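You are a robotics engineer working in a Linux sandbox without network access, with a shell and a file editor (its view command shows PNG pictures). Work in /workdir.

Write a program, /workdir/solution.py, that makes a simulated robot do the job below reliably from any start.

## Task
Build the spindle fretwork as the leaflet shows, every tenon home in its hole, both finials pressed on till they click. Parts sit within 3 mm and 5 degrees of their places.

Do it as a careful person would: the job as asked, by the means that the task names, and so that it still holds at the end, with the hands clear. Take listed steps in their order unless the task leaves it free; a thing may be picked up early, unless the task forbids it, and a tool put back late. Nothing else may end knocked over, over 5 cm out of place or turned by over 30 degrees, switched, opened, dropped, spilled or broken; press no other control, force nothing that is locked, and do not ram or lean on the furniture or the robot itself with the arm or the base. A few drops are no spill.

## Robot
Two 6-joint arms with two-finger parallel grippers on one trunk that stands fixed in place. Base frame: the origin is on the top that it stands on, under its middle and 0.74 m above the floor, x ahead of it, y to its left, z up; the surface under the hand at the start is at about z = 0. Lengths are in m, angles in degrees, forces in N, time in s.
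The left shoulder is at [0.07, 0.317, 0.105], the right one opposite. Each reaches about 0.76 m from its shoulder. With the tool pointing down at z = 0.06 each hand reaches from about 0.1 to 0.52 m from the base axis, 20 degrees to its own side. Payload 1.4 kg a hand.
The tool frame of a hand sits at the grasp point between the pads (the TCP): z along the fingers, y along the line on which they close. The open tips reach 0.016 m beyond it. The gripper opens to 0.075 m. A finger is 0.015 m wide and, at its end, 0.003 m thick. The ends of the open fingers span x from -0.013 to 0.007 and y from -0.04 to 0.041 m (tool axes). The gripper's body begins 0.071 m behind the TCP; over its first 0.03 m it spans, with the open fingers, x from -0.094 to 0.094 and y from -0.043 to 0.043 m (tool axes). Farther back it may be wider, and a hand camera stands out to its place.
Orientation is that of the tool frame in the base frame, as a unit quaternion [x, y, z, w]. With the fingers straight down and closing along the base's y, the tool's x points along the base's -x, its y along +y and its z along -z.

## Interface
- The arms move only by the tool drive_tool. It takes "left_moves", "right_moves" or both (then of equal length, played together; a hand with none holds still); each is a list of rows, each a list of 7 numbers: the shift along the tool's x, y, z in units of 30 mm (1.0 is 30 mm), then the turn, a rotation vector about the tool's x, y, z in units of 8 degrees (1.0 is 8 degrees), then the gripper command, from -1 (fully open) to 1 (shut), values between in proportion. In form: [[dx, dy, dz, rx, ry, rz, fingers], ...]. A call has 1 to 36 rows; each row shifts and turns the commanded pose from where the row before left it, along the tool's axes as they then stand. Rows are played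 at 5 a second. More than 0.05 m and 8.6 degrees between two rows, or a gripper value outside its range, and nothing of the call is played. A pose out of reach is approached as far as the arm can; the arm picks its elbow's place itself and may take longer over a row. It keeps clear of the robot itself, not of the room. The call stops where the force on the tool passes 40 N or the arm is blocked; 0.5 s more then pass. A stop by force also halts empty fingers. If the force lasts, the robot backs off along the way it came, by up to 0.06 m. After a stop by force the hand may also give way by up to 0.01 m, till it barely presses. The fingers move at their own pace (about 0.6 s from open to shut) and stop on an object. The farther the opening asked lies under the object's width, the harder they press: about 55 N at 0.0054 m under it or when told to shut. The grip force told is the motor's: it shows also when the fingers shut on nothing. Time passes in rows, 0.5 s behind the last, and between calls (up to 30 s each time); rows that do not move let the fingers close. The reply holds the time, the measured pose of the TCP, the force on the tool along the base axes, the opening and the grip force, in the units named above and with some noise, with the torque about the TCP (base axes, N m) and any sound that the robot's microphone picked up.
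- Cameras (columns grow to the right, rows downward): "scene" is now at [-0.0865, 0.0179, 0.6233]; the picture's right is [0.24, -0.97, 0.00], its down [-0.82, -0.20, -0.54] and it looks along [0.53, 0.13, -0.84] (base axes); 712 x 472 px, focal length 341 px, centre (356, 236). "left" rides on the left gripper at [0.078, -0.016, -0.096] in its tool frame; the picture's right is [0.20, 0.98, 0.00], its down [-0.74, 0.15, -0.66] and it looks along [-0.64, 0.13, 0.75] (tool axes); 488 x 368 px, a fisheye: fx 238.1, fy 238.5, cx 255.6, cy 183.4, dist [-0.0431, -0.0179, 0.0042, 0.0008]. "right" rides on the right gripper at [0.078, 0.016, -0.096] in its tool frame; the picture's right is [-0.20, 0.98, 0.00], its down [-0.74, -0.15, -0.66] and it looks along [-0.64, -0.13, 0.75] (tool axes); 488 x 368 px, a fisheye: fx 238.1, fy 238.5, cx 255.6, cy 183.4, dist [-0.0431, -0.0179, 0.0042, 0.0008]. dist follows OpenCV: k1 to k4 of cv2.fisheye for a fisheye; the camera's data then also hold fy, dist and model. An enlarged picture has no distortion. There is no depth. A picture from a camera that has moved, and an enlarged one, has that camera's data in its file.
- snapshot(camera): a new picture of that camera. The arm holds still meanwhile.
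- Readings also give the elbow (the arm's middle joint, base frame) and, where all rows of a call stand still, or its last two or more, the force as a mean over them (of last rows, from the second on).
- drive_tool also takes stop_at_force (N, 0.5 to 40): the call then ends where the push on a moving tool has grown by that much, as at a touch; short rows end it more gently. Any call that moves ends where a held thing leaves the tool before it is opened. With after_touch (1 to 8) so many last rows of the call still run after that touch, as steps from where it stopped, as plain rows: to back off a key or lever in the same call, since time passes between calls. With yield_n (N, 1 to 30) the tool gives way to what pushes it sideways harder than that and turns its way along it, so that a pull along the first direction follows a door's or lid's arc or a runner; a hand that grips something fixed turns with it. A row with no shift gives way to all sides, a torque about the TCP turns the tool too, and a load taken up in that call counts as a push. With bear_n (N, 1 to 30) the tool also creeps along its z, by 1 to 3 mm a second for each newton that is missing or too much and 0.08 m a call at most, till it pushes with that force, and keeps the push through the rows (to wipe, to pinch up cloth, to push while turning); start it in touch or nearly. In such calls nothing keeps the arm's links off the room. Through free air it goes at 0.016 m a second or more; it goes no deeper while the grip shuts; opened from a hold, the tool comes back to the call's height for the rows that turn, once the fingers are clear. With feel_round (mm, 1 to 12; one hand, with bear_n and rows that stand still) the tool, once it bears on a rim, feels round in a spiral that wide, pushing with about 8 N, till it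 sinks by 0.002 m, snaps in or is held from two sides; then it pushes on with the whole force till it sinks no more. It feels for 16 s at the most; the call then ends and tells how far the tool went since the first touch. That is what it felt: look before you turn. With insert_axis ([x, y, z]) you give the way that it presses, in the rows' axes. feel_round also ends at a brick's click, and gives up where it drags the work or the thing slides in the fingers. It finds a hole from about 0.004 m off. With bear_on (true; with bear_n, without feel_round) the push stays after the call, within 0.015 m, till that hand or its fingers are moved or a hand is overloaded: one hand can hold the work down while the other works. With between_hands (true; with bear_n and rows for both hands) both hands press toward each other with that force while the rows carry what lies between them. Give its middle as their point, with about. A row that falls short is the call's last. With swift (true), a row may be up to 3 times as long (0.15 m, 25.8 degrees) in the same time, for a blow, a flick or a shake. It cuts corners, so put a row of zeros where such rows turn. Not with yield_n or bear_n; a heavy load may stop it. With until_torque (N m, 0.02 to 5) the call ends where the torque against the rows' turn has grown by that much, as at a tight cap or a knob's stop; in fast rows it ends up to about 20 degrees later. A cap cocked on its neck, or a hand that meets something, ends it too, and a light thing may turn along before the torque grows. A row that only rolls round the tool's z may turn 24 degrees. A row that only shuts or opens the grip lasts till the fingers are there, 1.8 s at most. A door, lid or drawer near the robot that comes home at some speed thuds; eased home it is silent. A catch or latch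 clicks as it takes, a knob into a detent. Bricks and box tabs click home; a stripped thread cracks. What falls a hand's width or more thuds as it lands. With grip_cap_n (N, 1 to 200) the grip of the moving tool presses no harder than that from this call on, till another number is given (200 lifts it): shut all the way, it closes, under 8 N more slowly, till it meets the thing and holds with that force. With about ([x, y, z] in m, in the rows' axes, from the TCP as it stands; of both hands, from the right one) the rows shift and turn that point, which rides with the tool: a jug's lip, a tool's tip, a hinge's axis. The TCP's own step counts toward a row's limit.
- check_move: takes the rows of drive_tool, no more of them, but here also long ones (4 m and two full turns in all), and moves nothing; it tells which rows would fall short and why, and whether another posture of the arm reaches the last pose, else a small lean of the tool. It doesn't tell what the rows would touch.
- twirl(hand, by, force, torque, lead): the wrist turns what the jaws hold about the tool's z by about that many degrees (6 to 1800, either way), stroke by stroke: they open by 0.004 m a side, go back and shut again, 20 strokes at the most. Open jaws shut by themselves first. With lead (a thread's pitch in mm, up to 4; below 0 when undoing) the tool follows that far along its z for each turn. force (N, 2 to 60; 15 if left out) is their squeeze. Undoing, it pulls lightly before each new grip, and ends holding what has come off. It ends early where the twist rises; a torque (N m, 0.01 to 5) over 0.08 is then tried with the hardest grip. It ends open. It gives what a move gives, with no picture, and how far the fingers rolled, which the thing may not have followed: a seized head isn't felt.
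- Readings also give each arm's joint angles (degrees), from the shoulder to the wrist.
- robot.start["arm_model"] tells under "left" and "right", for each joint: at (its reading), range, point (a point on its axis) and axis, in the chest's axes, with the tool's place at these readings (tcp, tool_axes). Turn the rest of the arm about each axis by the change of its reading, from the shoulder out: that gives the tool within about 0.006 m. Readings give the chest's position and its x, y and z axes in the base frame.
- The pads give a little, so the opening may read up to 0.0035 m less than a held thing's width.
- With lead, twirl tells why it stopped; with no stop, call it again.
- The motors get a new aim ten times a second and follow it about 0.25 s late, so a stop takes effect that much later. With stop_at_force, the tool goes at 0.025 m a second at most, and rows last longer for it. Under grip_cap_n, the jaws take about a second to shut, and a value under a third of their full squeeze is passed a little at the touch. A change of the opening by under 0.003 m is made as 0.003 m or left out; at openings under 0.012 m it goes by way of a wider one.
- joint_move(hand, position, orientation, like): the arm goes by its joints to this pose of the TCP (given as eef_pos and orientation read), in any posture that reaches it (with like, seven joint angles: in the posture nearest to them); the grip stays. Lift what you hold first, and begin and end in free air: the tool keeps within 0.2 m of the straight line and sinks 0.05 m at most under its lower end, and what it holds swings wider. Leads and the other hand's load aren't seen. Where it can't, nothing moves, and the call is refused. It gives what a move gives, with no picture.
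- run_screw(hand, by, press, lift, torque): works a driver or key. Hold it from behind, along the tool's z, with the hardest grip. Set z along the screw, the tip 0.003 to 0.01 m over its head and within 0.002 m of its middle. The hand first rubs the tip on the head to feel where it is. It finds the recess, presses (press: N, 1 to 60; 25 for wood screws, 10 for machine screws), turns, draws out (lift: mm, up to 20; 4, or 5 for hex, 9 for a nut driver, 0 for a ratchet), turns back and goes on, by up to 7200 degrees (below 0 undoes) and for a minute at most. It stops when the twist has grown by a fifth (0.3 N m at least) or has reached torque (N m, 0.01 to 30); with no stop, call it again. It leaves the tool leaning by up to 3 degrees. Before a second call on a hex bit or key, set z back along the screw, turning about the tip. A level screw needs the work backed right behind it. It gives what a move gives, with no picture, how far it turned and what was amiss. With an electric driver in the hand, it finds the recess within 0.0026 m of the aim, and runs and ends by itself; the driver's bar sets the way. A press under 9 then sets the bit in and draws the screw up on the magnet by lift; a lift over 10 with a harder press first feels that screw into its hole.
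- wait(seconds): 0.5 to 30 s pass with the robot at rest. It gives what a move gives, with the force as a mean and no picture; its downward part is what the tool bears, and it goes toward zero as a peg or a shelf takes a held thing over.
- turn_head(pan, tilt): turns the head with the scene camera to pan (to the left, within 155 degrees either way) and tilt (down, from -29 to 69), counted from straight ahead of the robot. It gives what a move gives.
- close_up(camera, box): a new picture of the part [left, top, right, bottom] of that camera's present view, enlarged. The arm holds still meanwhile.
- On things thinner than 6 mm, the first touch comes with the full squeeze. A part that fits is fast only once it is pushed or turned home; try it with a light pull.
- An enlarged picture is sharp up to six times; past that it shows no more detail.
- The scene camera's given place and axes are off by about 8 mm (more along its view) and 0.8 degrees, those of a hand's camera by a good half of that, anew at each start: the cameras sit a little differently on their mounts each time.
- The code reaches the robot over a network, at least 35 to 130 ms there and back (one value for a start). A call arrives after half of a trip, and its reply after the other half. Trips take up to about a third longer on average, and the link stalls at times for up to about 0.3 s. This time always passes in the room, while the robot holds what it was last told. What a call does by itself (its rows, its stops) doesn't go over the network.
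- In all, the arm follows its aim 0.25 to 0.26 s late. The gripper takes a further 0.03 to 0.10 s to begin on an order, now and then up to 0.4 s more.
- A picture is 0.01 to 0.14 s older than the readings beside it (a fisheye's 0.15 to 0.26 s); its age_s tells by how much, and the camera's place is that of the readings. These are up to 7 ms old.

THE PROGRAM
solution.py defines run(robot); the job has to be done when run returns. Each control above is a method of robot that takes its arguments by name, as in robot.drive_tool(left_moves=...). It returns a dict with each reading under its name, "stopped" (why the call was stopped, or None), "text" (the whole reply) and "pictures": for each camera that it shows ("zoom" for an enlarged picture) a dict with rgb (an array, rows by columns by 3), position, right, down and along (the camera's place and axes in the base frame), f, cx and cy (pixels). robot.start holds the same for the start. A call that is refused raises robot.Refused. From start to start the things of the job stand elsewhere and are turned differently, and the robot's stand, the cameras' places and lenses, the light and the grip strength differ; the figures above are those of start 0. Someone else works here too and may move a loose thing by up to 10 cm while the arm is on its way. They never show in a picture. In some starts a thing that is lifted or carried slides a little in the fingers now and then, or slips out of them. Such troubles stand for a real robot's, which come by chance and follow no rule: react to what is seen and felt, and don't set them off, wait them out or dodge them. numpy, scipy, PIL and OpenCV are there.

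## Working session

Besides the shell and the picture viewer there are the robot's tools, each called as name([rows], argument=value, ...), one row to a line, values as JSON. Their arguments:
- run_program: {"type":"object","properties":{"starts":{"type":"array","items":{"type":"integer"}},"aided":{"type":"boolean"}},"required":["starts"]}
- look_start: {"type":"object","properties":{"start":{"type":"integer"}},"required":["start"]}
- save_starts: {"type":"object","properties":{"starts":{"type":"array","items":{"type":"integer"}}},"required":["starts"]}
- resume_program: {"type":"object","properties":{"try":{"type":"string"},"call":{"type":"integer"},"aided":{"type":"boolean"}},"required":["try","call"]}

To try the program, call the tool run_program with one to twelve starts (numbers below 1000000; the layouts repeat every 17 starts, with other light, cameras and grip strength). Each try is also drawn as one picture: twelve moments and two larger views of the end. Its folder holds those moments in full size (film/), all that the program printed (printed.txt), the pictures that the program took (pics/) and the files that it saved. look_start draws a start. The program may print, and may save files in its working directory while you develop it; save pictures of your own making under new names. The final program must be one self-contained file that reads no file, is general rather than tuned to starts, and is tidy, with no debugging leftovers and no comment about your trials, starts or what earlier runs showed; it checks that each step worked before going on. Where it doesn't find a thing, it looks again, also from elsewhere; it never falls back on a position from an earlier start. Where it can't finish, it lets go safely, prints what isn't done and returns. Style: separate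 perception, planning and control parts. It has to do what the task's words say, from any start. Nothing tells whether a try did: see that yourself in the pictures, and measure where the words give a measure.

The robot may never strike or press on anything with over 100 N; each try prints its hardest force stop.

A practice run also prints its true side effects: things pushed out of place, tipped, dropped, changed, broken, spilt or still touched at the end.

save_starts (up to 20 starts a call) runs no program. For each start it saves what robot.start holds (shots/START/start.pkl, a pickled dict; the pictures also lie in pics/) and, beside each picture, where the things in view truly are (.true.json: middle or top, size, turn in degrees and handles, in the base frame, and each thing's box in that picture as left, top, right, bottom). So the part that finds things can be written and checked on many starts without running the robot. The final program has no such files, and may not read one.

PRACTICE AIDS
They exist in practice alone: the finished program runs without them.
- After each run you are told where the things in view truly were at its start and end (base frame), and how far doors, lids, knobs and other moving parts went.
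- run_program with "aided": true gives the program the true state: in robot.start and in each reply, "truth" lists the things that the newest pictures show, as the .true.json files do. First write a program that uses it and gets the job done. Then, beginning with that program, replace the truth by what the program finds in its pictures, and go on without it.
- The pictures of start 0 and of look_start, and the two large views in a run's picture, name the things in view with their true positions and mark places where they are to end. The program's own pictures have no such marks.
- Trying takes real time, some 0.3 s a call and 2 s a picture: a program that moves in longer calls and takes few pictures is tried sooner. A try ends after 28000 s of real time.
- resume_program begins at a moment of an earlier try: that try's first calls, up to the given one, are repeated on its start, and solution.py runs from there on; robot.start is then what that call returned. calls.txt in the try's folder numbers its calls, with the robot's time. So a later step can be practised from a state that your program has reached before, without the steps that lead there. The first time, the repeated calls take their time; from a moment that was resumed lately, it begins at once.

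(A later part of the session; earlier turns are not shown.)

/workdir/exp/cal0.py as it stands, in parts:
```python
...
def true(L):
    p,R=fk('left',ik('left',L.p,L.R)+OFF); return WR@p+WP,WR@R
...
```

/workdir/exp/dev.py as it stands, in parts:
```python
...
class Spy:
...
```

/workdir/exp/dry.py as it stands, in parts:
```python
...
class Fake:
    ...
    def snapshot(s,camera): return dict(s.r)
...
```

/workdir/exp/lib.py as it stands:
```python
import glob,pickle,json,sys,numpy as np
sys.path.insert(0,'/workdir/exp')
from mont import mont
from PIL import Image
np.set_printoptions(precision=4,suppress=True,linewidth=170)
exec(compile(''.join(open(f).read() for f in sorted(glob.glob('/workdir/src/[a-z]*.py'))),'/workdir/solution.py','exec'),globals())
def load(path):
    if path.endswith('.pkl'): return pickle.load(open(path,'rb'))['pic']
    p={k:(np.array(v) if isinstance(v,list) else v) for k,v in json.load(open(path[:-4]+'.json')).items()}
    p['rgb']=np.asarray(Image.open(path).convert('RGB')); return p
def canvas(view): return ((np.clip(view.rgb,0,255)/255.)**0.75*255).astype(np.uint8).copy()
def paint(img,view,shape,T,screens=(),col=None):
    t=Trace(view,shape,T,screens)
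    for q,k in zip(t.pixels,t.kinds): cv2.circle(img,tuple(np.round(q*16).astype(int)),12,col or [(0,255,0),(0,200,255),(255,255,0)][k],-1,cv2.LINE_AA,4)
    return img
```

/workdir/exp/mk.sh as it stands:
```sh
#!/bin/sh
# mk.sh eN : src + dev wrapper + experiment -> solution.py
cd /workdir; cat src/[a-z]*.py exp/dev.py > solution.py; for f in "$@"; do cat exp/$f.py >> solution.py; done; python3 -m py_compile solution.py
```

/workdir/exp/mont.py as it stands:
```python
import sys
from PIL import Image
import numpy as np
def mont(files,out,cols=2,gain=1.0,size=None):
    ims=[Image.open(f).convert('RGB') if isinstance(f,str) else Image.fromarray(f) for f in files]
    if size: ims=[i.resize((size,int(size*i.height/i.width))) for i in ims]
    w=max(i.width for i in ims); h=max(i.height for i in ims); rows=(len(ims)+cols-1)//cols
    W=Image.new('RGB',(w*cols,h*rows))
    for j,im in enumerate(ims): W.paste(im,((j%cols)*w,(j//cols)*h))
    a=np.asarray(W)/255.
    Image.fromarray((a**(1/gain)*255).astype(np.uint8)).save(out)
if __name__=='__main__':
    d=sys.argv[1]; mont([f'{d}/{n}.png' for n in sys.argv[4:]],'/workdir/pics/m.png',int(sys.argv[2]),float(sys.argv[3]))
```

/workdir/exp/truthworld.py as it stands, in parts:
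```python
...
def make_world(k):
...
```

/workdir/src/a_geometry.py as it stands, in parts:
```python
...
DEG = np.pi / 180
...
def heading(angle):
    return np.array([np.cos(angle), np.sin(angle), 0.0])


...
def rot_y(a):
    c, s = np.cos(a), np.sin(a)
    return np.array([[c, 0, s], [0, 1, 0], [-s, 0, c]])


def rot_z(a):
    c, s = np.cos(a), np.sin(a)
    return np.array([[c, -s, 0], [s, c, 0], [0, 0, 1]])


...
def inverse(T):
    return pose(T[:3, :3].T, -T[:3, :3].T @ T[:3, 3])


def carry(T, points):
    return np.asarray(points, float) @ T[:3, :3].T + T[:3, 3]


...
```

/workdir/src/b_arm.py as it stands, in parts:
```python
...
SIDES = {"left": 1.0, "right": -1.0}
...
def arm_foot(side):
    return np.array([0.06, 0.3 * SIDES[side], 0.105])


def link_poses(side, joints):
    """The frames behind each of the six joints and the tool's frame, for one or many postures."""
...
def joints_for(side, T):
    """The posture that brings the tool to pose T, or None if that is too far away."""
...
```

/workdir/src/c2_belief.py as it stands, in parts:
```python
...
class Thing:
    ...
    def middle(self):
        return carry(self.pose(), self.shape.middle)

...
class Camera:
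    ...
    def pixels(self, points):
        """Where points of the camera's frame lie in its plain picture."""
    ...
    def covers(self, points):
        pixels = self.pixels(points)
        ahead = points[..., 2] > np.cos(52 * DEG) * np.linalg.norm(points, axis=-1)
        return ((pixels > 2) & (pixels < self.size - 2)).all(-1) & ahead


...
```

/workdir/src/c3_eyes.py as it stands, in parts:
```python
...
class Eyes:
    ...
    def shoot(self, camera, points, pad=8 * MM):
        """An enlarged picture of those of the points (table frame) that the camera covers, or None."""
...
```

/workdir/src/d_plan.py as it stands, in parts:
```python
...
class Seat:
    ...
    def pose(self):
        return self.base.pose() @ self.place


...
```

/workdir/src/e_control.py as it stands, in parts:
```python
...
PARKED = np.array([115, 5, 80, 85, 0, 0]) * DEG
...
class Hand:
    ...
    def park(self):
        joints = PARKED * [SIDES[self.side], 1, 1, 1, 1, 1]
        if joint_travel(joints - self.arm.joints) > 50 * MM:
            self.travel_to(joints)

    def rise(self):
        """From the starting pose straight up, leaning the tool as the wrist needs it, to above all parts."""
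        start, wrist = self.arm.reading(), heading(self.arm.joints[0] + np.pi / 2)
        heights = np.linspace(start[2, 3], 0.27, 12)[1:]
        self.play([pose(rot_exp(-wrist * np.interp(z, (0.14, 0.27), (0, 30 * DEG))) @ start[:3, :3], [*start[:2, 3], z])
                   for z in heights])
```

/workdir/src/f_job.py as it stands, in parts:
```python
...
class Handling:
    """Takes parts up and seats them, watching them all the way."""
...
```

```bash
cd /workdir; cat exp/truthworld.py; cat > exp/k2.py <<'E'
import sys; sys.path.insert(0,'/workdir/exp')
from lib import *
def best(side,p,pt,F=22):
    # smallest lateral/vertical force ratio with J4 aim <= 89
    out=[]
    d=p-arm_foot(side); yaw=np.arctan2(d[1],d[0])
    for tilt in range(-5,50):
        R=rot_z(yaw)@rot_y(np.pi-tilt*DEG); T=pose(R,p-R@pt); q=joints_for(side,T)
        if q is None or q[3]>87*DEG: continue
        w=link_poses(side,q)[3][:3,3]; lever=(p-w)@heading(yaw); h=w[2]-p[2]
        have=(89*DEG-q[3])*5.5
        out.append((round(np.degrees(np.arctan2(max(F*lever-have,0)/h,F))),tilt))
    return min(out) if out else None
for s in range(17):
    th=json.load(open('/workdir/shots/%d/pics/000_scene.true.json'%s))['things']
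    t=[t for t in th if t['name']=='wide bottom rail'][0]; c=np.array(t['centre']); a=heading(t['yaw']*DEG)
    row=[]
    for k in (-1,1):
        p=c+k*.15*a; side=min(SIDES,key=lambda s:np.linalg.norm((p-arm_foot(s))[:2])); r=np.linalg.norm((p-arm_foot(side))[:2])
        row.append('%s r%.2f grip%s palm10%s palm44%s'%(side[0],r,best(side,np.r_[p[:2],.192],np.zeros(3)),best(side,np.r_[p[:2],.213],np.array([-.01,0,-.071])),best(side,np.r_[p[:2],.213],np.array([-.044,0,-.071]))))
    print(s,c[:2],' | '.join(row))
E
python3 exp/k2.py
```

```text
from lib import *
NAMES={'wide bottom rail':'bottom rail','narrow top rail':'top rail','drilled offcut':'rack','dark end post':'post','turned spindle':'spindle','low collar dowel':'low dowel','high collar dowel':'high dowel','drilled ball':'ball','acorn finial':'finial'}
def truth_things(k):
    seen={}
    for c in ('scene','left','right'):
        for t in json.load(open(f'/workdir/shots/{k}/pics/000_{c}.true.json'))['things']:
            if t['name'] in NAMES: seen[(t['name'],tuple(t['centre']))]=t
    return list(seen.values())
def true_pose(t):
    kind=NAMES[t['name']]; S=SHAPES[kind]; R=rot_z(t['yaw']*DEG)
    if kind=='finial': R=R@rot_y(90*DEG)
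    return kind,pose(R,np.array(t['centre'])-R@S.middle)
def make_world(k):
    start=pickle.load(open(f'/workdir/shots/{k}/start.pkl','rb')); w=World(start); th=[true_pose(t) for t in truth_things(k)]
    for s,a in w.arms.items(): a.joints=PARKED*[SIDES[s],1,1,1,1,1]
    for sel,first in ((lambda y:y>0.2,0),(lambda y:y<0.2,0)):
        rods=sorted([(kd,T) for kd,T in th if kd in RODS and sel(T[1,3])],key=lambda o:o[1][0,3])
        d=unit(rods[-1][1][:3,3]-rods[0][1][:3,3]); R=rot_z(np.arctan2(d[1],d[0]))
        rack=w.add('rack',TABLE,pose(R,(rods[0][1][:3,3]+0.099*d)*[1,1,0]),spread(1,1))
        for j,(kd,T) in enumerate(rods): w.add(kd,rack,pose(p=SHAPES['rack'].holes[j]),spread(.3,.3))
    for kd,T in th:
        if kd not in RODS: w.add(kd,TABLE,T,spread(1,1))
    return w,start
0 [0.311 0.213] l r0.26 grip(0, 5) palm10(0, -5) palm44(0, -5) | l r0.35 grip(0, 9) palm10(0, -1) palm44(0, -4)
1 [0.282 0.098] l r0.22 grip(0, 5) palm10(0, -5) palm44(0, -5) | r r0.34 grip(0, 9) palm10(0, -2) palm44(0, -4)
2 [0.359 0.188] l r0.29 grip(0, 6) palm10(0, -5) palm44(0, -5) | l r0.40 grip(0, 16) palm10(0, 6) palm44(0, 1)
3 [0.254 0.268] l r0.23 grip(0, 5) palm10(0, -5) palm44(0, -5) | l r0.26 grip(0, 5) palm10(0, -5) palm44(0, -5)
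4 [0.311 0.192] l r0.26 grip(0, 5) palm10(0, -5) palm44(0, -5) | l r0.36 grip(0, 10) palm10(0, 0) palm44(0, -3)
5 [0.32 0.19] l r0.26 grip(0, 5) palm10(0, -5) palm44(0, -5) | l r0.37 grip(0, 11) palm10(0, 1) palm44(0, -2)
6 [0.318 0.11 ] l r0.26 grip(0, 5) palm10(0, -5) palm44(0, -5) | r r0.37 grip(0, 11) palm10(0, 1) palm44(0, -2)
7 [0.305 0.068] l r0.26 grip(0, 5) palm10(0, -5) palm44(0, -5) | r r0.33 grip(0, 8) palm10(0, -3) palm44(0, -5)
8 [0.309 0.097] l r0.30 grip(0, 6) palm10(0, -5) palm44(0, -5) | r r0.33 grip(0, 8) palm10(0, -3) palm44(0, -5)
9 [0.334 0.309] l r0.30 grip(0, 7) palm10(0, -5) palm44(0, -5) | l r0.32 grip(0, 8) palm10(0, -3) palm44(0, -5)
10 [0.346 0.067] l r0.31 grip(0, 7) palm10(0, -5) palm44(0, -5) | r r0.35 grip(0, 10) palm10(0, -1) palm44(0, -4)
11 [0.28  0.071] l r0.25 grip(0, 5) palm10(0, -5) palm44(0, -5) | r r0.30 grip(0, 7) palm10(0, -5) palm44(0, -5)
12 [0.349 0.072] l r0.31 grip(0, 7) palm10(0, -5) palm44(0, -5) | r r0.36 grip(0, 10) palm10(0, 0) palm44(0, -3)
13 [0.309 0.116] l r0.26 grip(0, 5) palm10(0, -5) palm44(0, -5) | r r0.36 grip(0, 10) palm10(0, 0) palm44(0, -3)
14 [0.337 0.111] l r0.28 grip(0, 6) palm10(0, -5) palm44(0, -5) | r r0.38 grip(0, 13) palm10(0, 3) palm44(0, -1)
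15 [0.281 0.192] l r0.23 grip(0, 5) palm10(0, -5) palm44(0, -5) | l r0.34 grip(0, 9) palm10(0, -2) palm44(0, -4)
16 [0.27  0.187] l r0.21 grip(0, 5) palm10(0, -5) palm44(0, -5) | l r0.34 grip(0, 9) palm10(0, -2) palm44(0, -4)
```

```bash
cd /workdir
cat > exp/k3.py <<'E'
from truthworld import *
for s in range(17):
    w,start=make_world(s); c=w.cameras['scene']; back=inverse(c.pose())
    px=np.array([c.pixels(carry(back,t.middle())) for t in w.things])
    reg=np.array([[x,y,0] for x in np.linspace(.04,.56,14) for y in np.linspace(-.34,.62,25)])
    print(s,start['head pan, tilt'],c.pose()[:3,3],round(c.lens['f']),c.lens.get('model'),c.size,px.min(0).round(),px.max(0).round(),c.covers(carry(back,reg)).mean().round(2))
print(start.keys())
E
cd exp; python3 k3.py
```

```text
0 [13.7, 57.0] [-0.0865  0.0179  0.6233] 341 None [712 472] [189. 140.] [489. 297.] 1.0
1 [10.9, 61.4] [-0.0911  0.0133  0.6178] 267 None [712 472] [259. 133.] [476. 277.] 1.0
2 [25.8, 53.7] [-0.0883  0.0347  0.6279] 295 None [712 472] [274. 156.] [504. 300.] 0.99
3 [24.1, 57.8] [-0.0919  0.0305  0.6222] 369 None [712 472] [156. 135.] [529. 341.] 0.99
4 [32.7, 57.8] [-0.0971  0.0403  0.6223] 294 None [712 472] [282. 131.] [519. 325.] 1.0
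5 [14.6, 52.8] [-0.082   0.0203  0.6291] 325 None [712 472] [193. 175.] [454. 366.] 1.0
6 [16.5, 54.8] [-0.0849  0.0222  0.6264] 354 None [712 472] [255. 128.] [511. 343.] 1.0
7 [-2.4, 61.1] [-0.0886 -0.003   0.6162] 268 None [712 472] [204. 153.] [424. 299.] 1.0
8 [10.3, 57.2] [-0.0857  0.0135  0.6232] 323 None [712 472] [220. 161.] [469. 318.] 1.0
9 [34.4, 58.9] [-0.0995  0.0414  0.6209] 290 None [712 472] [260. 112.] [506. 314.] 1.0
10 [4.5, 58.0] [-0.0858  0.0058  0.6221] 338 None [712 472] [190. 135.] [465. 329.] 1.0
11 [7.0, 52.4] [-0.0795  0.0099  0.6297] 350 None [712 472] [184. 193.] [500. 360.] 1.0
12 [18.3, 56.1] [-0.087   0.0241  0.6246] 301 None [712 472] [272. 153.] [518. 307.] 1.0
13 [4.8, 50.7] [-0.0773  0.0069  0.6321] 274 None [712 472] [234. 182.] [449. 333.] 1.0
14 [10.0, 48.6] [-0.0761  0.0148  0.6352] 299 None [712 472] [234. 195.] [492. 357.] 1.0
15 [25.8, 47.6] [-0.0822  0.0376  0.6364] 289 None [712 472] [225. 221.] [482. 355.] 0.97
16 [24.5, 58.4] [-0.0927  0.0306  0.6215] 277 None [712 472] [243. 150.] [481. 291.] 1.0
dict_keys(['stopped', 'text', 'clock', 'left_eef_pos', 'left_orientation', 'left_ft_force', 'left_wrist_torque', 'left_finger_gap', 'left_grip_force', 'left_joint angles', 'left_elbow', 'right_eef_pos', 'right_orientation', 'right_ft_force', 'right_wrist_torque', 'right_finger_gap', 'right_grip_force', 'right_joint angles', 'right_elbow', 'chest position', 'chest axes', 'head pan, tilt', 'pictures', 'arm_model'])
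```

```bash
cd /workdir; cat > exp/e19.py <<'E'
def run(robot):
    robot=Spy(robot); H=Handling(robot); w=H.world
    try:
        for h in H.hands.values(): h.rise(); print(h.side,'risen',h.load()[:3],h.arm.pose()[:3,3])
        for h in H.hands.values(): h.park(); print(h.side,'parked',h.load()[:3],h.arm.pose()[:3,3],(h.arm.joints-PARKED*[SIDES[h.side],1,1,1,1,1])/DEG)
        reg=np.array([[x,y,0] for x in np.linspace(.02,.6,8) for y in np.linspace(-.36,.66,12)])
        H.eyes.shoot(H.scene,reg); Spy.cur=None
        for sel in (reg[:,1]<.22,reg[:,1]>.08): H.eyes.shoot(H.scene,reg[sel]); Spy.cur=None
        robot.snapshot(camera='scene')
        pickle.dump((Spy.truth,{s:a.joints for s,a in w.arms.items()}),open('truth.pkl','wb'))
    except Trouble as t: print('TROUBLE',t)
E
exp/mk.sh e19
```

```text
(no output)
```

run_program(starts=[0,1,2,3,4,5,6,7,8], aided=true)

```text
start 0: the program ran to its end; ended at 17 s after 8 calls; force stops 0; side effects: none; picture: runs/019_start0/film.png
truly, at the start (base frame, m): wide bottom rail middle [0.311, 0.213, 0.012], turned -89.0 degrees; dark end post middle [0.305, 0.436, 0.097], turned -91.0 degrees; low collar dowel middle [0.186, -0.058, 0.088], turned -87.0 degrees; turned spindle middle [0.437, 0.434, 0.088], turned -91.0 degrees; high collar dowel middle [0.318, -0.051, 0.088], turned -87.0 degrees; turned spindle middle [0.252, -0.055, 0.088], turned -87.0 degrees; low collar dowel middle [0.24, 0.437, 0.088], turned -91.0 degrees; dark end post middle [0.371, 0.435, 0.097], turned -91.0 degrees; drilled ball middle [0.473, 0.51, 0.013], turned 109.0 degrees; drilled ball middle [0.324, -0.166, 0.013], turned 67.0 degrees; drilled ball middle [0.162, 0.085, 0.013], turned 66.0 degrees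; narrow top rail middle [0.465, 0.184, 0.009], turned -84.0 degrees; acorn finial middle [0.207, 0.026, 0.012], turned 179.0 degrees; acorn finial middle [0.397, 0.111, 0.012], turned 74.0 degrees; red twenty amp breaker middle [0.38, -0.275, 0.033], turned -90.0 degrees; yellow twenty five amp breaker middle [0.38, -0.33, 0.033], turned -90.0 degrees
truly, at the end (base frame, m): wide bottom rail middle [0.311, 0.213, 0.012], turned -89.0 degrees; dark end post middle [0.305, 0.436, 0.097], turned -91.0 degrees; low collar dowel middle [0.186, -0.058, 0.088], turned -87.0 degrees; turned spindle middle [0.437, 0.434, 0.088], turned -91.0 degrees; high collar dowel middle [0.318, -0.051, 0.088], turned -87.0 degrees; turned spindle middle [0.252, -0.055, 0.088], turned -87.0 degrees; low collar dowel middle [0.24, 0.437, 0.088], turned -91.0 degrees; dark end post middle [0.371, 0.435, 0.097], turned -91.0 degrees; drilled ball middle [0.473, 0.51, 0.013], turned 109.0 degrees; drilled ball middle [0.324, -0.166, 0.013], turned 67.0 degrees; drilled ball middle [0.162, 0.085, 0.013], turned 66.0 degrees; narrow top rail middle [0.465, 0.184, 0.009], turned -84.0 degrees; acorn finial middle [0.207, 0.026, 0.012], turned 179.0 degrees; acorn finial middle [0.397, 0.111, 0.012], turned 74.0 degrees; lift crank wheel middle [0.08, 0.86, 0.277], turned to -0.0 degrees (shut 0.0, open 2880.0); subpanel enclosure middle [0.295, -0.54, 0.033], turned -90.0 degrees
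truly, parts that move: lift crank wheel turns from 0 (shut) to 2880 (open) degrees: -0 at the start, -0 to -0 on the way, -0 at the end
left risen [-0.1  0.3 -1.6] [0.16 0.54 0.27]
right risen [ 0.3 -0.1 -0.4] [ 0.4  -0.3   0.27]
left parked [ 1.1 -1.8 -0.7] [-0.06  0.56  0.2 ] [-0.11  0.17 -0.2   0.01  0.18  0.53]
right parked [ 1.1  0.8 -0.4] [-0.06 -0.55  0.2 ] [ 0.2   0.01 -0.03  0.02  0.15  0.2 ]

start 1: the program ran to its end; ended at 11 s after 3 calls; force stops 0; side effects: none; picture: runs/019_start1/film.png
truly, at the start (base frame, m): wide bottom rail middle [0.282, 0.098, 0.012], turned -87.0 degrees; dark end post middle [0.35, 0.337, 0.097], turned -88.0 degrees; low collar dowel middle [0.279, -0.145, 0.088], turned -94.0 degrees; turned spindle middle [0.482, 0.342, 0.088], turned -88.0 degrees; high collar dowel middle [0.411, -0.155, 0.088], turned -94.0 degrees; turned spindle middle [0.345, -0.15, 0.088], turned -94.0 degrees; low collar dowel middle [0.284, 0.335, 0.088], turned -88.0 degrees; dark end post middle [0.416, 0.34, 0.097], turned -88.0 degrees; drilled ball middle [0.156, 0.064, 0.013], turned 77.0 degrees; drilled ball middle [0.472, 0.246, 0.013], turned -115.0 degrees; drilled ball middle [0.28, -0.228, 0.013], turned -144.0 degrees; narrow top rail middle [0.391, 0.086, 0.009], turned -83.0 degrees; acorn finial middle [0.111, 0.128, 0.012], turned 60.0 degrees; acorn finial middle [0.171, -0.005, 0.012], turned 173.0 degrees; red twenty amp breaker middle [0.38, -0.32, 0.033], turned -90.0 degrees; red twenty amp breaker middle [0.38, -0.375, 0.033], turned -90.0 degrees
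truly, at the end (base frame, m): wide bottom rail middle [0.282, 0.098, 0.012], turned -87.0 degrees; dark end post middle [0.35, 0.337, 0.097], turned -88.0 degrees; low collar dowel middle [0.279, -0.145, 0.088], turned -94.0 degrees; turned spindle middle [0.482, 0.342, 0.088], turned -88.0 degrees; high collar dowel middle [0.411, -0.155, 0.088], turned -94.0 degrees; turned spindle middle [0.345, -0.15, 0.088], turned -94.0 degrees; low collar dowel middle [0.284, 0.335, 0.088], turned -88.0 degrees; dark end post middle [0.416, 0.34, 0.097], turned -88.0 degrees; drilled ball middle [0.156, 0.064, 0.013], turned 77.0 degrees; drilled ball middle [0.472, 0.246, 0.013], turned -115.0 degrees; drilled ball middle [0.28, -0.228, 0.013], turned -144.0 degrees; narrow top rail middle [0.391, 0.086, 0.009], turned -83.0 degrees; acorn finial middle [0.111, 0.128, 0.012], turned 60.0 degrees; acorn finial middle [0.171, -0.005, 0.012], turned 173.0 degrees; lift crank wheel middle [0.08, 0.76, 0.277], turned to -0.0 degrees (shut 0.0, open 2880.0); red twenty amp breaker middle [0.38, -0.32, 0.033], turned -90.0 degrees
truly, parts that move: lift crank wheel turns from 0 (shut) to 2880 (open) degrees: -0 at the start, -0 to -0 on the way, -0 at the end
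left risen [1.5 0.1 1.9] [0.39 0.22 0.27]
right risen [ 1.1  0.  -1.4] [ 0.4  -0.3   0.27]
   !! call 3 ['the left forearm leant on something, up to 19 N', 'stops so far: 1', 'stopped in row 20 (left hand): the arm was blocked (forearm on something outside); the commanded pose is now the measured one']
TROUBLE the left arm was stopped: stopped in row 20 (left hand): the arm was blocked (forearm on something outside); the commanded pose is now the measured one

start 2: the program ran to its end; ended at 16 s after 8 calls; force stops 0; side effects: none; picture: runs/019_start2/film.png
truly, at the start (base frame, m): wide bottom rail middle [0.359, 0.188, 0.012], turned -87.0 degrees; dark end post middle [0.335, 0.436, 0.097], turned -86.0 degrees; low collar dowel middle [0.334, -0.055, 0.088], turned -104.0 degrees; turned spindle middle [0.467, 0.445, 0.088], turned -86.0 degrees; high collar dowel middle [0.462, -0.087, 0.088], turned -104.0 degrees; turned spindle middle [0.398, -0.071, 0.088], turned -104.0 degrees; low collar dowel middle [0.269, 0.432, 0.088], turned -86.0 degrees; dark end post middle [0.401, 0.441, 0.097], turned -86.0 degrees; drilled ball middle [0.364, 0.512, 0.013], turned -178.0 degrees; drilled ball middle [0.223, 0.097, 0.013], turned 104.0 degrees; drilled ball middle [0.171, 0.133, 0.013], turned -15.0 degrees; narrow top rail middle [0.485, 0.183, 0.009], turned -86.0 degrees; acorn finial middle [0.143, 0.244, 0.012], turned -4.0 degrees; acorn finial middle [0.249, 0.218, 0.012], turned 18.0 degrees; red twenty amp breaker middle [0.38, -0.275, 0.033], turned -90.0 degrees; yellow twenty five amp breaker middle [0.38, -0.33, 0.033], turned -90.0 degrees
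truly, at the end (base frame, m): wide bottom rail middle [0.359, 0.188, 0.012], turned -87.0 degrees; dark end post middle [0.335, 0.436, 0.097], turned -86.0 degrees; low collar dowel middle [0.334, -0.055, 0.088], turned -104.0 degrees; turned spindle middle [0.467, 0.445, 0.088], turned -86.0 degrees; high collar dowel middle [0.462, -0.087, 0.088], turned -104.0 degrees; turned spindle middle [0.398, -0.071, 0.088], turned -104.0 degrees; low collar dowel middle [0.269, 0.432, 0.088], turned -86.0 degrees; dark end post middle [0.401, 0.441, 0.097], turned -86.0 degrees; drilled ball middle [0.364, 0.512, 0.013], turned -178.0 degrees; drilled ball middle [0.223, 0.097, 0.013], turned 104.0 degrees; drilled ball middle [0.171, 0.133, 0.013], turned -15.0 degrees; narrow top rail middle [0.485, 0.183, 0.009], turned -86.0 degrees; acorn finial middle [0.143, 0.244, 0.012], turned -4.0 degrees; acorn finial middle [0.249, 0.218, 0.012], turned 18.0 degrees; lift crank wheel middle [0.08, 0.86, 0.277], turned to -0.0 degrees (shut 0.0, open 2880.0); subpanel enclosure middle [0.295, -0.54, 0.033], turned -90.0 degrees
truly, parts that move: lift crank wheel turns from 0 (shut) to 2880 (open) degrees: -0 at the start, -0 to -0 on the way, -0 at the end
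left risen [-0.2 -1.  -2.7] [0.16 0.54 0.27]
right risen [ 2.1 -0.9  1.1] [ 0.4  -0.3   0.27]
left parked [ 0.8 -1.3 -1. ] [-0.06  0.55  0.2 ] [-0.16 -0.34  0.5  -0.28  0.09  0.23]
right parked [-0.5 -1.8  0.4] [-0.06 -0.55  0.2 ] [ 0.17 -0.02  0.   -0.01 -0.12  0.09]

start 3: the program ran to its end; ended at 17 s after 8 calls; force stops 0; side effects: none; picture: runs/019_start3/film.png
truly, at the start (base frame, m): wide bottom rail middle [0.254, 0.268, 0.012], turned -92.0 degrees; dark end post middle [0.19, 0.525, 0.097], turned -87.0 degrees; low collar dowel middle [0.215, -0.02, 0.088], turned -88.0 degrees; turned spindle middle [0.322, 0.531, 0.088], turned -87.0 degrees; high collar dowel middle [0.347, -0.016, 0.088], turned -88.0 degrees; turned spindle middle [0.281, -0.018, 0.088], turned -88.0 degrees; low collar dowel middle [0.124, 0.521, 0.088], turned -87.0 degrees; dark end post middle [0.256, 0.528, 0.097], turned -87.0 degrees; drilled ball middle [0.328, 0.182, 0.013], turned -20.0 degrees; drilled ball middle [0.33, 0.394, 0.013], turned -102.0 degrees; drilled ball middle [0.124, -0.014, 0.013], turned -95.0 degrees; narrow top rail middle [0.39, 0.24, 0.009], turned -90.0 degrees; acorn finial middle [0.153, 0.204, 0.012], turned 153.0 degrees; acorn finial middle [0.453, -0.11, 0.012], turned -42.0 degrees; yellow twenty five amp breaker middle [0.33, -0.28, 0.033], turned -90.0 degrees; brass ground bar middle [0.415, -0.23, 0.008], turned -90.0 degrees
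truly, at the end (base frame, m): wide bottom rail middle [0.254, 0.268, 0.012], turned -92.0 degrees; dark end post middle [0.19, 0.525, 0.097], turned -87.0 degrees; low collar dowel middle [0.215, -0.02, 0.088], turned -88.0 degrees; turned spindle middle [0.322, 0.531, 0.088], turned -87.0 degrees; high collar dowel middle [0.347, -0.016, 0.088], turned -88.0 degrees; turned spindle middle [0.281, -0.018, 0.088], turned -88.0 degrees; dark end post middle [0.256, 0.528, 0.097], turned -87.0 degrees; drilled ball middle [0.328, 0.182, 0.013], turned -20.0 degrees; drilled ball middle [0.33, 0.394, 0.013], turned -102.0 degrees; drilled ball middle [0.124, -0.014, 0.013], turned -95.0 degrees; narrow top rail middle [0.39, 0.24, 0.009], turned -90.0 degrees; acorn finial middle [0.153, 0.204, 0.012], turned 153.0 degrees; acorn finial middle [0.453, -0.11, 0.012], turned -42.0 degrees; drilled offcut middle [0.223, 0.526, 0.013], turned -87.0 degrees; subpanel enclosure middle [0.245, -0.49, 0.033], turned -90.0 degrees; red twenty amp breaker middle [0.215, -0.28, 0.033], turned -90.0 degrees
left risen [ 2.4 -0.5  2.6] [0.4  0.3  0.27]
right risen [1.5 0.1 1.8] [ 0.4  -0.3   0.27]
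left parked [-0.9  1.3  1.7] [-0.06  0.55  0.2 ] [ 0.29 -0.1   0.36 -0.3   0.46  0.34]
right parked [-0.5 -0.9  1.2] [-0.06 -0.55  0.21] [ 0.73 -0.01 -0.84  0.73  0.44  0.45]

start 4: the program ran to its end; ended at 17 s after 8 calls; force stops 0; side effects: none; picture: runs/019_start4/film.png
truly, at the start (base frame, m): wide bottom rail middle [0.311, 0.192, 0.012], turned -92.0 degrees; dark end post middle [0.312, 0.473, 0.097], turned -95.0 degrees; low collar dowel middle [0.246, -0.078, 0.088], turned -87.0 degrees; turned spindle middle [0.443, 0.461, 0.088], turned -95.0 degrees; high collar dowel middle [0.378, -0.072, 0.088], turned -87.0 degrees; turned spindle middle [0.312, -0.075, 0.088], turned -87.0 degrees; low collar dowel middle [0.246, 0.479, 0.088], turned -95.0 degrees; dark end post middle [0.377, 0.467, 0.097], turned -95.0 degrees; drilled ball middle [0.217, 0.099, 0.013], turned -97.0 degrees; drilled ball middle [0.497, 0.18, 0.013], turned -175.0 degrees; drilled ball middle [0.058, 0.108, 0.013], turned 59.0 degrees; narrow top rail middle [0.4, 0.225, 0.009], turned 93.0 degrees; acorn finial middle [0.22, 0.313, 0.012], turned -13.0 degrees; acorn finial middle [0.467, 0.008, 0.012], turned -124.0 degrees; red twenty amp breaker middle [0.38, -0.275, 0.033], turned -90.0 degrees; yellow twenty five amp breaker middle [0.38, -0.33, 0.033], turned -90.0 degrees
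truly, at the end (base frame, m): wide bottom rail middle [0.311, 0.192, 0.012], turned -92.0 degrees; dark end post middle [0.312, 0.473, 0.097], turned -95.0 degrees; low collar dowel middle [0.246, -0.078, 0.088], turned -87.0 degrees; turned spindle middle [0.443, 0.461, 0.088], turned -95.0 degrees; high collar dowel middle [0.378, -0.072, 0.088], turned -87.0 degrees; turned spindle middle [0.312, -0.075, 0.088], turned -87.0 degrees; low collar dowel middle [0.246, 0.479, 0.088], turned -95.0 degrees; dark end post middle [0.377, 0.467, 0.097], turned -95.0 degrees; drilled ball middle [0.217, 0.099, 0.013], turned -97.0 degrees; drilled ball middle [0.497, 0.18, 0.013], turned -175.0 degrees; drilled ball middle [0.058, 0.108, 0.013], turned 59.0 degrees; narrow top rail middle [0.4, 0.225, 0.009], turned 93.0 degrees; acorn finial middle [0.22, 0.313, 0.012], turned -13.0 degrees; acorn finial middle [0.467, 0.008, 0.012], turned -124.0 degrees; lift crank wheel middle [0.08, 0.86, 0.277], turned to -0.0 degrees (shut 0.0, open 2880.0); subpanel enclosure middle [0.295, -0.54, 0.033], turned -90.0 degrees
truly, parts that move: lift crank wheel turns from 0 (shut) to 2880 (open) degrees: -0 at the start, -0 to -0 on the way, -0 at the end
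left risen [ 0.2 -0.3  0.1] [0.16 0.54 0.27]
right risen [ 0.3  0.4 -0.3] [ 0.4  -0.3   0.27]
left parked [-0.6  0.2 -0.6] [-0.06  0.56  0.21] [-0.35 -0.06 -0.27  0.05  0.1   0.14]
right parked [-0.6 -1.6  0.7] [-0.06 -0.56  0.2 ] [ 0.31 -0.08  0.36 -0.33 -0.34  0.36]

start 5: the program ran to its end; ended at 18 s after 8 calls; force stops 0; side effects: none; picture: runs/019_start5/film.png
truly, at the start (base frame, m): wide bottom rail middle [0.32, 0.19, 0.012], turned -90.0 degrees; dark end post middle [0.289, 0.454, 0.097], turned -87.0 degrees; low collar dowel middle [0.26, -0.074, 0.088], turned -90.0 degrees; turned spindle middle [0.421, 0.461, 0.088], turned -87.0 degrees; high collar dowel middle [0.392, -0.074, 0.088], turned -90.0 degrees; turned spindle middle [0.326, -0.074, 0.088], turned -90.0 degrees; low collar dowel middle [0.223, 0.45, 0.088], turned -87.0 degrees; dark end post middle [0.355, 0.457, 0.097], turned -87.0 degrees; drilled ball middle [0.143, 0.242, 0.013], turned -94.0 degrees; drilled ball middle [0.487, 0.228, 0.013], turned -20.0 degrees; drilled ball middle [0.097, 0.005, 0.013], turned -27.0 degrees; narrow top rail middle [0.411, 0.176, 0.009], turned 85.0 degrees; acorn finial middle [0.209, 0.051, 0.012], turned -111.0 degrees; acorn finial middle [0.236, 0.117, 0.012], turned -7.0 degrees; red twenty amp breaker middle [0.38, -0.275, 0.033], turned -90.0 degrees; yellow twenty five amp breaker middle [0.38, -0.33, 0.033], turned -90.0 degrees
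truly, at the end (base frame, m): wide bottom rail middle [0.32, 0.19, 0.012], turned -90.0 degrees; dark end post middle [0.289, 0.454, 0.097], turned -87.0 degrees; low collar dowel middle [0.26, -0.074, 0.088], turned -90.0 degrees; turned spindle middle [0.421, 0.461, 0.088], turned -87.0 degrees; high collar dowel middle [0.392, -0.074, 0.088], turned -90.0 degrees; turned spindle middle [0.326, -0.074, 0.088], turned -90.0 degrees; low collar dowel middle [0.223, 0.45, 0.088], turned -87.0 degrees; dark end post middle [0.355, 0.457, 0.097], turned -87.0 degrees; drilled ball middle [0.143, 0.242, 0.013], turned -94.0 degrees; drilled ball middle [0.487, 0.228, 0.013], turned -20.0 degrees; drilled ball middle [0.097, 0.005, 0.013], turned -27.0 degrees; narrow top rail middle [0.411, 0.176, 0.009], turned 85.0 degrees; acorn finial middle [0.209, 0.051, 0.012], turned -111.0 degrees; acorn finial middle [0.236, 0.117, 0.012], turned -7.0 degrees; subpanel enclosure middle [0.295, -0.54, 0.033], turned -90.0 degrees; drilled offcut middle [0.322, 0.455, 0.013], turned -87.0 degrees
truly, parts that move: lift crank wheel turns from 0 (shut) to 2880 (open) degrees: -0 at the start, -0 to -0 on the way, -0 at the end
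left risen [-0.6  0.5 -1. ] [0.4  0.3  0.27]
right risen [-0.1 -0.2 -0.7] [ 0.4  -0.3   0.27]
left parked [-1.   0.  -1.8] [-0.06  0.55  0.2 ] [ 0.38 -0.2   0.95 -0.67  0.24  0.03]
right parked [ 0.2 -1.   1.1] [-0.06 -0.56  0.2 ] [ 0.44  0.09  0.54 -0.33  0.02  0.61]

start 6: the program ran to its end; ended at 16 s after 8 calls; force stops 0; side effects: none; picture: runs/019_start6/film.png
truly, at the start (base frame, m): wide bottom rail middle [0.318, 0.11, 0.012], turned -89.0 degrees; dark end post middle [0.406, 0.367, 0.097], turned -89.0 degrees; low collar dowel middle [0.152, -0.15, 0.088], turned -87.0 degrees; turned spindle middle [0.538, 0.37, 0.088], turned -89.0 degrees; high collar dowel middle [0.284, -0.143, 0.088], turned -87.0 degrees; turned spindle middle [0.218, -0.147, 0.088], turned -87.0 degrees; low collar dowel middle [0.34, 0.366, 0.088], turned -89.0 degrees; dark end post middle [0.472, 0.369, 0.097], turned -89.0 degrees; drilled ball middle [0.205, 0.278, 0.013], turned -93.0 degrees; drilled ball middle [0.193, 0.074, 0.013], turned 26.0 degrees; drilled ball middle [0.175, -0.031, 0.013], turned 105.0 degrees; narrow top rail middle [0.429, 0.056, 0.009], turned -92.0 degrees; acorn finial middle [0.49, 0.18, 0.012], turned -100.0 degrees; acorn finial middle [0.509, -0.168, 0.012], turned 149.0 degrees; red twenty amp breaker middle [0.38, -0.32, 0.033], turned -90.0 degrees; red twenty amp breaker middle [0.38, -0.375, 0.033], turned -90.0 degrees
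truly, at the end (base frame, m): wide bottom rail middle [0.318, 0.11, 0.012], turned -89.0 degrees; dark end post middle [0.406, 0.367, 0.097], turned -89.0 degrees; low collar dowel middle [0.152, -0.15, 0.088], turned -87.0 degrees; turned spindle middle [0.538, 0.37, 0.088], turned -89.0 degrees; high collar dowel middle [0.284, -0.143, 0.088], turned -87.0 degrees; turned spindle middle [0.218, -0.147, 0.088], turned -87.0 degrees; low collar dowel middle [0.34, 0.366, 0.088], turned -89.0 degrees; dark end post middle [0.472, 0.369, 0.097], turned -89.0 degrees; drilled ball middle [0.205, 0.278, 0.013], turned -93.0 degrees; drilled ball middle [0.193, 0.074, 0.013], turned 26.0 degrees; drilled ball middle [0.175, -0.031, 0.013], turned 105.0 degrees; narrow top rail middle [0.429, 0.056, 0.009], turned -92.0 degrees; acorn finial middle [0.49, 0.18, 0.012], turned -100.0 degrees; acorn finial middle [0.509, -0.168, 0.012], turned 149.0 degrees; lift crank wheel middle [0.08, 0.76, 0.277], turned to -0.0 degrees (shut 0.0, open 2880.0); red twenty amp breaker middle [0.265, -0.43, 0.033], turned -90.0 degrees
truly, parts that move: lift crank wheel turns from 0 (shut) to 2880 (open) degrees: -0 at the start, -0 to -0 on the way, -0 at the end
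left risen [0.8 0.7 1.2] [0.16 0.54 0.27]
right risen [ 2.1 -0.4  1.2] [ 0.4  -0.3   0.27]
left parked [0.1 1.  0.5] [-0.06  0.55  0.2 ] [-0.36 -0.22  0.22 -0.35 -0.24 -0.1 ]
right parked [-0.2 -0.6  0.9] [-0.06 -0.55  0.2 ] [-0.38 -0.47  0.71 -0.3  -0.02 -0.04]

start 7: the program ran to its end; ended at 10 s after 3 calls; force stops 0; side effects: none; picture: runs/019_start7/film.png
truly, at the start (base frame, m): wide bottom rail middle [0.305, 0.068, 0.012], turned -89.0 degrees; dark end post middle [0.344, 0.344, 0.097], turned -88.0 degrees; low collar dowel middle [0.293, -0.183, 0.088], turned -100.0 degrees; turned spindle middle [0.476, 0.349, 0.088], turned -88.0 degrees; high collar dowel middle [0.424, -0.205, 0.088], turned -100.0 degrees; turned spindle middle [0.359, -0.194, 0.088], turned -100.0 degrees; low collar dowel middle [0.278, 0.342, 0.088], turned -88.0 degrees; dark end post middle [0.41, 0.346, 0.097], turned -88.0 degrees; drilled ball middle [0.114, -0.028, 0.013], turned -109.0 degrees; drilled ball middle [0.087, 0.126, 0.013], turned 38.0 degrees; drilled ball middle [0.22, -0.092, 0.013], turned 92.0 degrees; narrow top rail middle [0.399, 0.111, 0.009], turned -86.0 degrees; acorn finial middle [0.206, 0.092, 0.012], turned -161.0 degrees; acorn finial middle [0.152, 0.247, 0.012], turned -87.0 degrees; red twenty amp breaker middle [0.38, -0.32, 0.033], turned -90.0 degrees; red twenty amp breaker middle [0.38, -0.375, 0.033], turned -90.0 degrees
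truly, at the end (base frame, m): wide bottom rail middle [0.305, 0.068, 0.012], turned -89.0 degrees; dark end post middle [0.344, 0.344, 0.097], turned -88.0 degrees; low collar dowel middle [0.293, -0.183, 0.088], turned -100.0 degrees; turned spindle middle [0.476, 0.349, 0.088], turned -88.0 degrees; high collar dowel middle [0.424, -0.205, 0.088], turned -100.0 degrees; turned spindle middle [0.359, -0.194, 0.088], turned -100.0 degrees; low collar dowel middle [0.278, 0.342, 0.088], turned -88.0 degrees; dark end post middle [0.41, 0.346, 0.097], turned -88.0 degrees; drilled ball middle [0.114, -0.028, 0.013], turned -109.0 degrees; drilled ball middle [0.087, 0.126, 0.013], turned 38.0 degrees; drilled ball middle [0.22, -0.092, 0.013], turned 92.0 degrees; narrow top rail middle [0.399, 0.111, 0.009], turned -86.0 degrees; acorn finial middle [0.206, 0.092, 0.012], turned -161.0 degrees; acorn finial middle [0.152, 0.247, 0.012], turned -87.0 degrees; red twenty amp breaker middle [0.38, -0.32, 0.033], turned -90.0 degrees; red twenty amp breaker middle [0.38, -0.375, 0.033], turned -90.0 degrees
left risen [ 0.3  0.  -0.1] [0.39 0.22 0.27]
right risen [ 0.9 -0.2  0.6] [ 0.4  -0.3   0.27]
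   !! call 3 ['the left forearm leant on something, up to 14 N', 'stops so far: 1', 'stopped in row 20 (left hand): the arm was blocked (forearm on something outside); the commanded pose is now the measured one']
TROUBLE the left arm was stopped: stopped in row 20 (left hand): the arm was blocked (forearm on something outside); the commanded pose is now the measured one

start 8: the program ran to its end; ended at 17 s after 8 calls; force stops 0; side effects: none; picture: runs/019_start8/film.png
truly, at the start (base frame, m): wide bottom rail middle [0.309, 0.097, 0.012], turned -107.0 degrees; dark end post middle [0.284, 0.346, 0.097], turned -89.0 degrees; low collar dowel middle [0.287, -0.144, 0.088], turned -87.0 degrees; turned spindle middle [0.416, 0.347, 0.088], turned -89.0 degrees; high collar dowel middle [0.418, -0.138, 0.088], turned -87.0 degrees; turned spindle middle [0.353, -0.141, 0.088], turned -87.0 degrees; low collar dowel middle [0.218, 0.345, 0.088], turned -89.0 degrees; dark end post middle [0.35, 0.346, 0.097], turned -89.0 degrees; drilled ball middle [0.162, -0.02, 0.013], turned 78.0 degrees; drilled ball middle [0.532, 0.093, 0.013], turned -85.0 degrees; drilled ball middle [0.533, 0.029, 0.013], turned 53.0 degrees; narrow top rail middle [0.448, 0.119, 0.009], turned -84.0 degrees; acorn finial middle [0.155, 0.231, 0.012], turned -42.0 degrees; acorn finial middle [0.14, -0.075, 0.012], turned -149.0 degrees; red twenty amp breaker middle [0.38, -0.32, 0.033], turned -90.0 degrees; red twenty amp breaker middle [0.38, -0.375, 0.033], turned -90.0 degrees
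truly, at the end (base frame, m): wide bottom rail middle [0.309, 0.097, 0.012], turned -107.0 degrees; dark end post middle [0.284, 0.346, 0.097], turned -89.0 degrees; low collar dowel middle [0.287, -0.144, 0.088], turned -87.0 degrees; turned spindle middle [0.416, 0.347, 0.088], turned -89.0 degrees; high collar dowel middle [0.418, -0.138, 0.088], turned -87.0 degrees; turned spindle middle [0.353, -0.141, 0.088], turned -87.0 degrees; low collar dowel middle [0.218, 0.345, 0.088], turned -89.0 degrees; dark end post middle [0.35, 0.346, 0.097], turned -89.0 degrees; drilled ball middle [0.162, -0.02, 0.013], turned 78.0 degrees; drilled ball middle [0.532, 0.093, 0.013], turned -85.0 degrees; drilled ball middle [0.533, 0.029, 0.013], turned 53.0 degrees; narrow top rail middle [0.448, 0.119, 0.009], turned -84.0 degrees; acorn finial middle [0.155, 0.231, 0.012], turned -42.0 degrees; acorn finial middle [0.14, -0.075, 0.012], turned -149.0 degrees; lift crank wheel middle [0.08, 0.76, 0.277], turned to -0.0 degrees (shut 0.0, open 2880.0); red twenty amp breaker middle [0.265, -0.43, 0.033], turned -90.0 degrees
truly, parts that move: lift crank wheel turns from 0 (shut) to 2880 (open) degrees: -0 at the start, -0 to -0 on the way, -0 at the end
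left risen [-0.5 -0.1  0.4] [0.16 0.53 0.27]
right risen [2.2 0.3 1.1] [ 0.4  -0.3   0.27]
left parked [-0.1 -1.2 -1.7] [-0.06  0.56  0.21] [-0.12  0.21 -0.39 -0.03  0.02  0.12]
right parked [-0.4 -1.5  1.2] [-0.06 -0.55  0.2 ] [-0.19 -0.1   0.45 -0.31 -0.07 -0.11]
```

View /workdir/runs/019_start1/film.png

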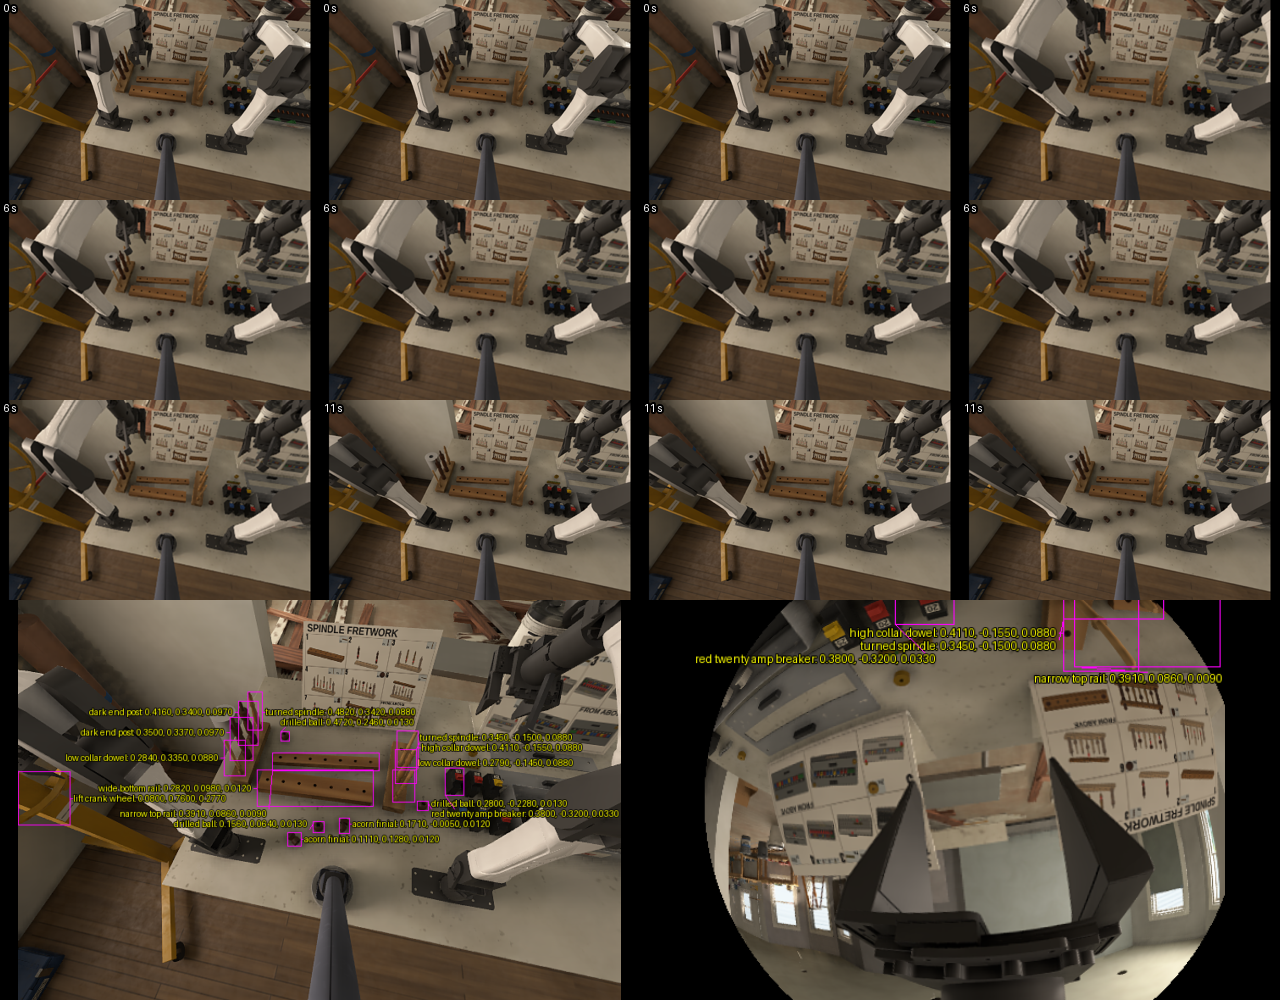

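```bash
cd /workdir; ls runs/019_start1/* | head -40; cat runs/019_start1/calls.txt; python3 - <<'E'
import pickle,json,glob
for s in range(17):
    st=pickle.load(open(f'shots/{s}/start.pkl','rb'))
    names={}
    for f in glob.glob(f'shots/{s}/pics/*.true.json'):
        for t in json.load(open(f))['things']:
            if not any(k in t['name'] for k in ('rail','post','dowel','spindle','ball','finial','offcut','breaker')): names[t['name']]=(t.get('centre'),t.get('size'))
    print(s,st['left_eef_pos'],names)
E
```

```text
runs/019_start1/calls.txt
runs/019_start1/film.png
runs/019_start1/printed.txt
runs/019_start1/solution.py

runs/019_start1/film:
00_0s.png
01_0s.png
02_0s.png
03_6s.png
04_6s.png
05_6s.png
06_6s.png
07_6s.png
08_6s.png
09_11s.png
10_11s.png
11_11s.png

runs/019_start1/pics:
000_left.json
000_left.png
000_right.json
000_right.png
000_scene.json
000_scene.png
1 3.0 s drive_tool
2 5.9 s drive_tool
3 10.6 s drive_tool
0 [0.159, 0.5383, 0.1386] {}
1 [0.3874, 0.2199, 0.1321] {}
2 [0.1586, 0.5389, 0.1315] {}
3 [0.3991, 0.2978, 0.1182] {'brass ground bar': ([0.415, -0.23, 0.008], [0.08, 0.01, 0.015])}
4 [0.1594, 0.5384, 0.1326] {}
5 [0.3994, 0.2975, 0.1143] {}
6 [0.1575, 0.5376, 0.1262] {}
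7 [0.3877, 0.2196, 0.1315] {}
8 [0.1578, 0.5347, 0.1356] {}
9 [0.3975, 0.298, 0.1238] {}
10 [0.3881, 0.2197, 0.1365] {}
11 [0.1593, 0.5385, 0.1318] {}
12 [0.3888, 0.2193, 0.1315] {}
13 [0.189, 0.6196, 0.1164] {}
14 [0.1585, 0.5342, 0.1284] {}
15 [0.3986, 0.2975, 0.1315] {'brass ground bar': ([0.415, -0.28, 0.008], [0.08, 0.01, 0.015])}
16 [0.1588, 0.5386, 0.1312] {'brass ground bar': ([0.415, -0.28, 0.008], [0.08, 0.01, 0.015])}
```

```bash
cd /workdir; cat > exp/e20.py <<'E'
def run(robot):
    for pan,tilt in ((85,20),(60,10)):
        r=robot.turn_head(pan=pan,tilt=tilt); robot.snapshot(camera='scene')
    for pan,tilt in ((-80,25),):
        r=robot.turn_head(pan=pan,tilt=tilt); robot.snapshot(camera='scene')
    print([(t['name'],t['centre'],t['size']) for t in r.get('truth',[])], r['pictures'].keys())
E
exp/mk.sh e20
```

```text
(no output)
```

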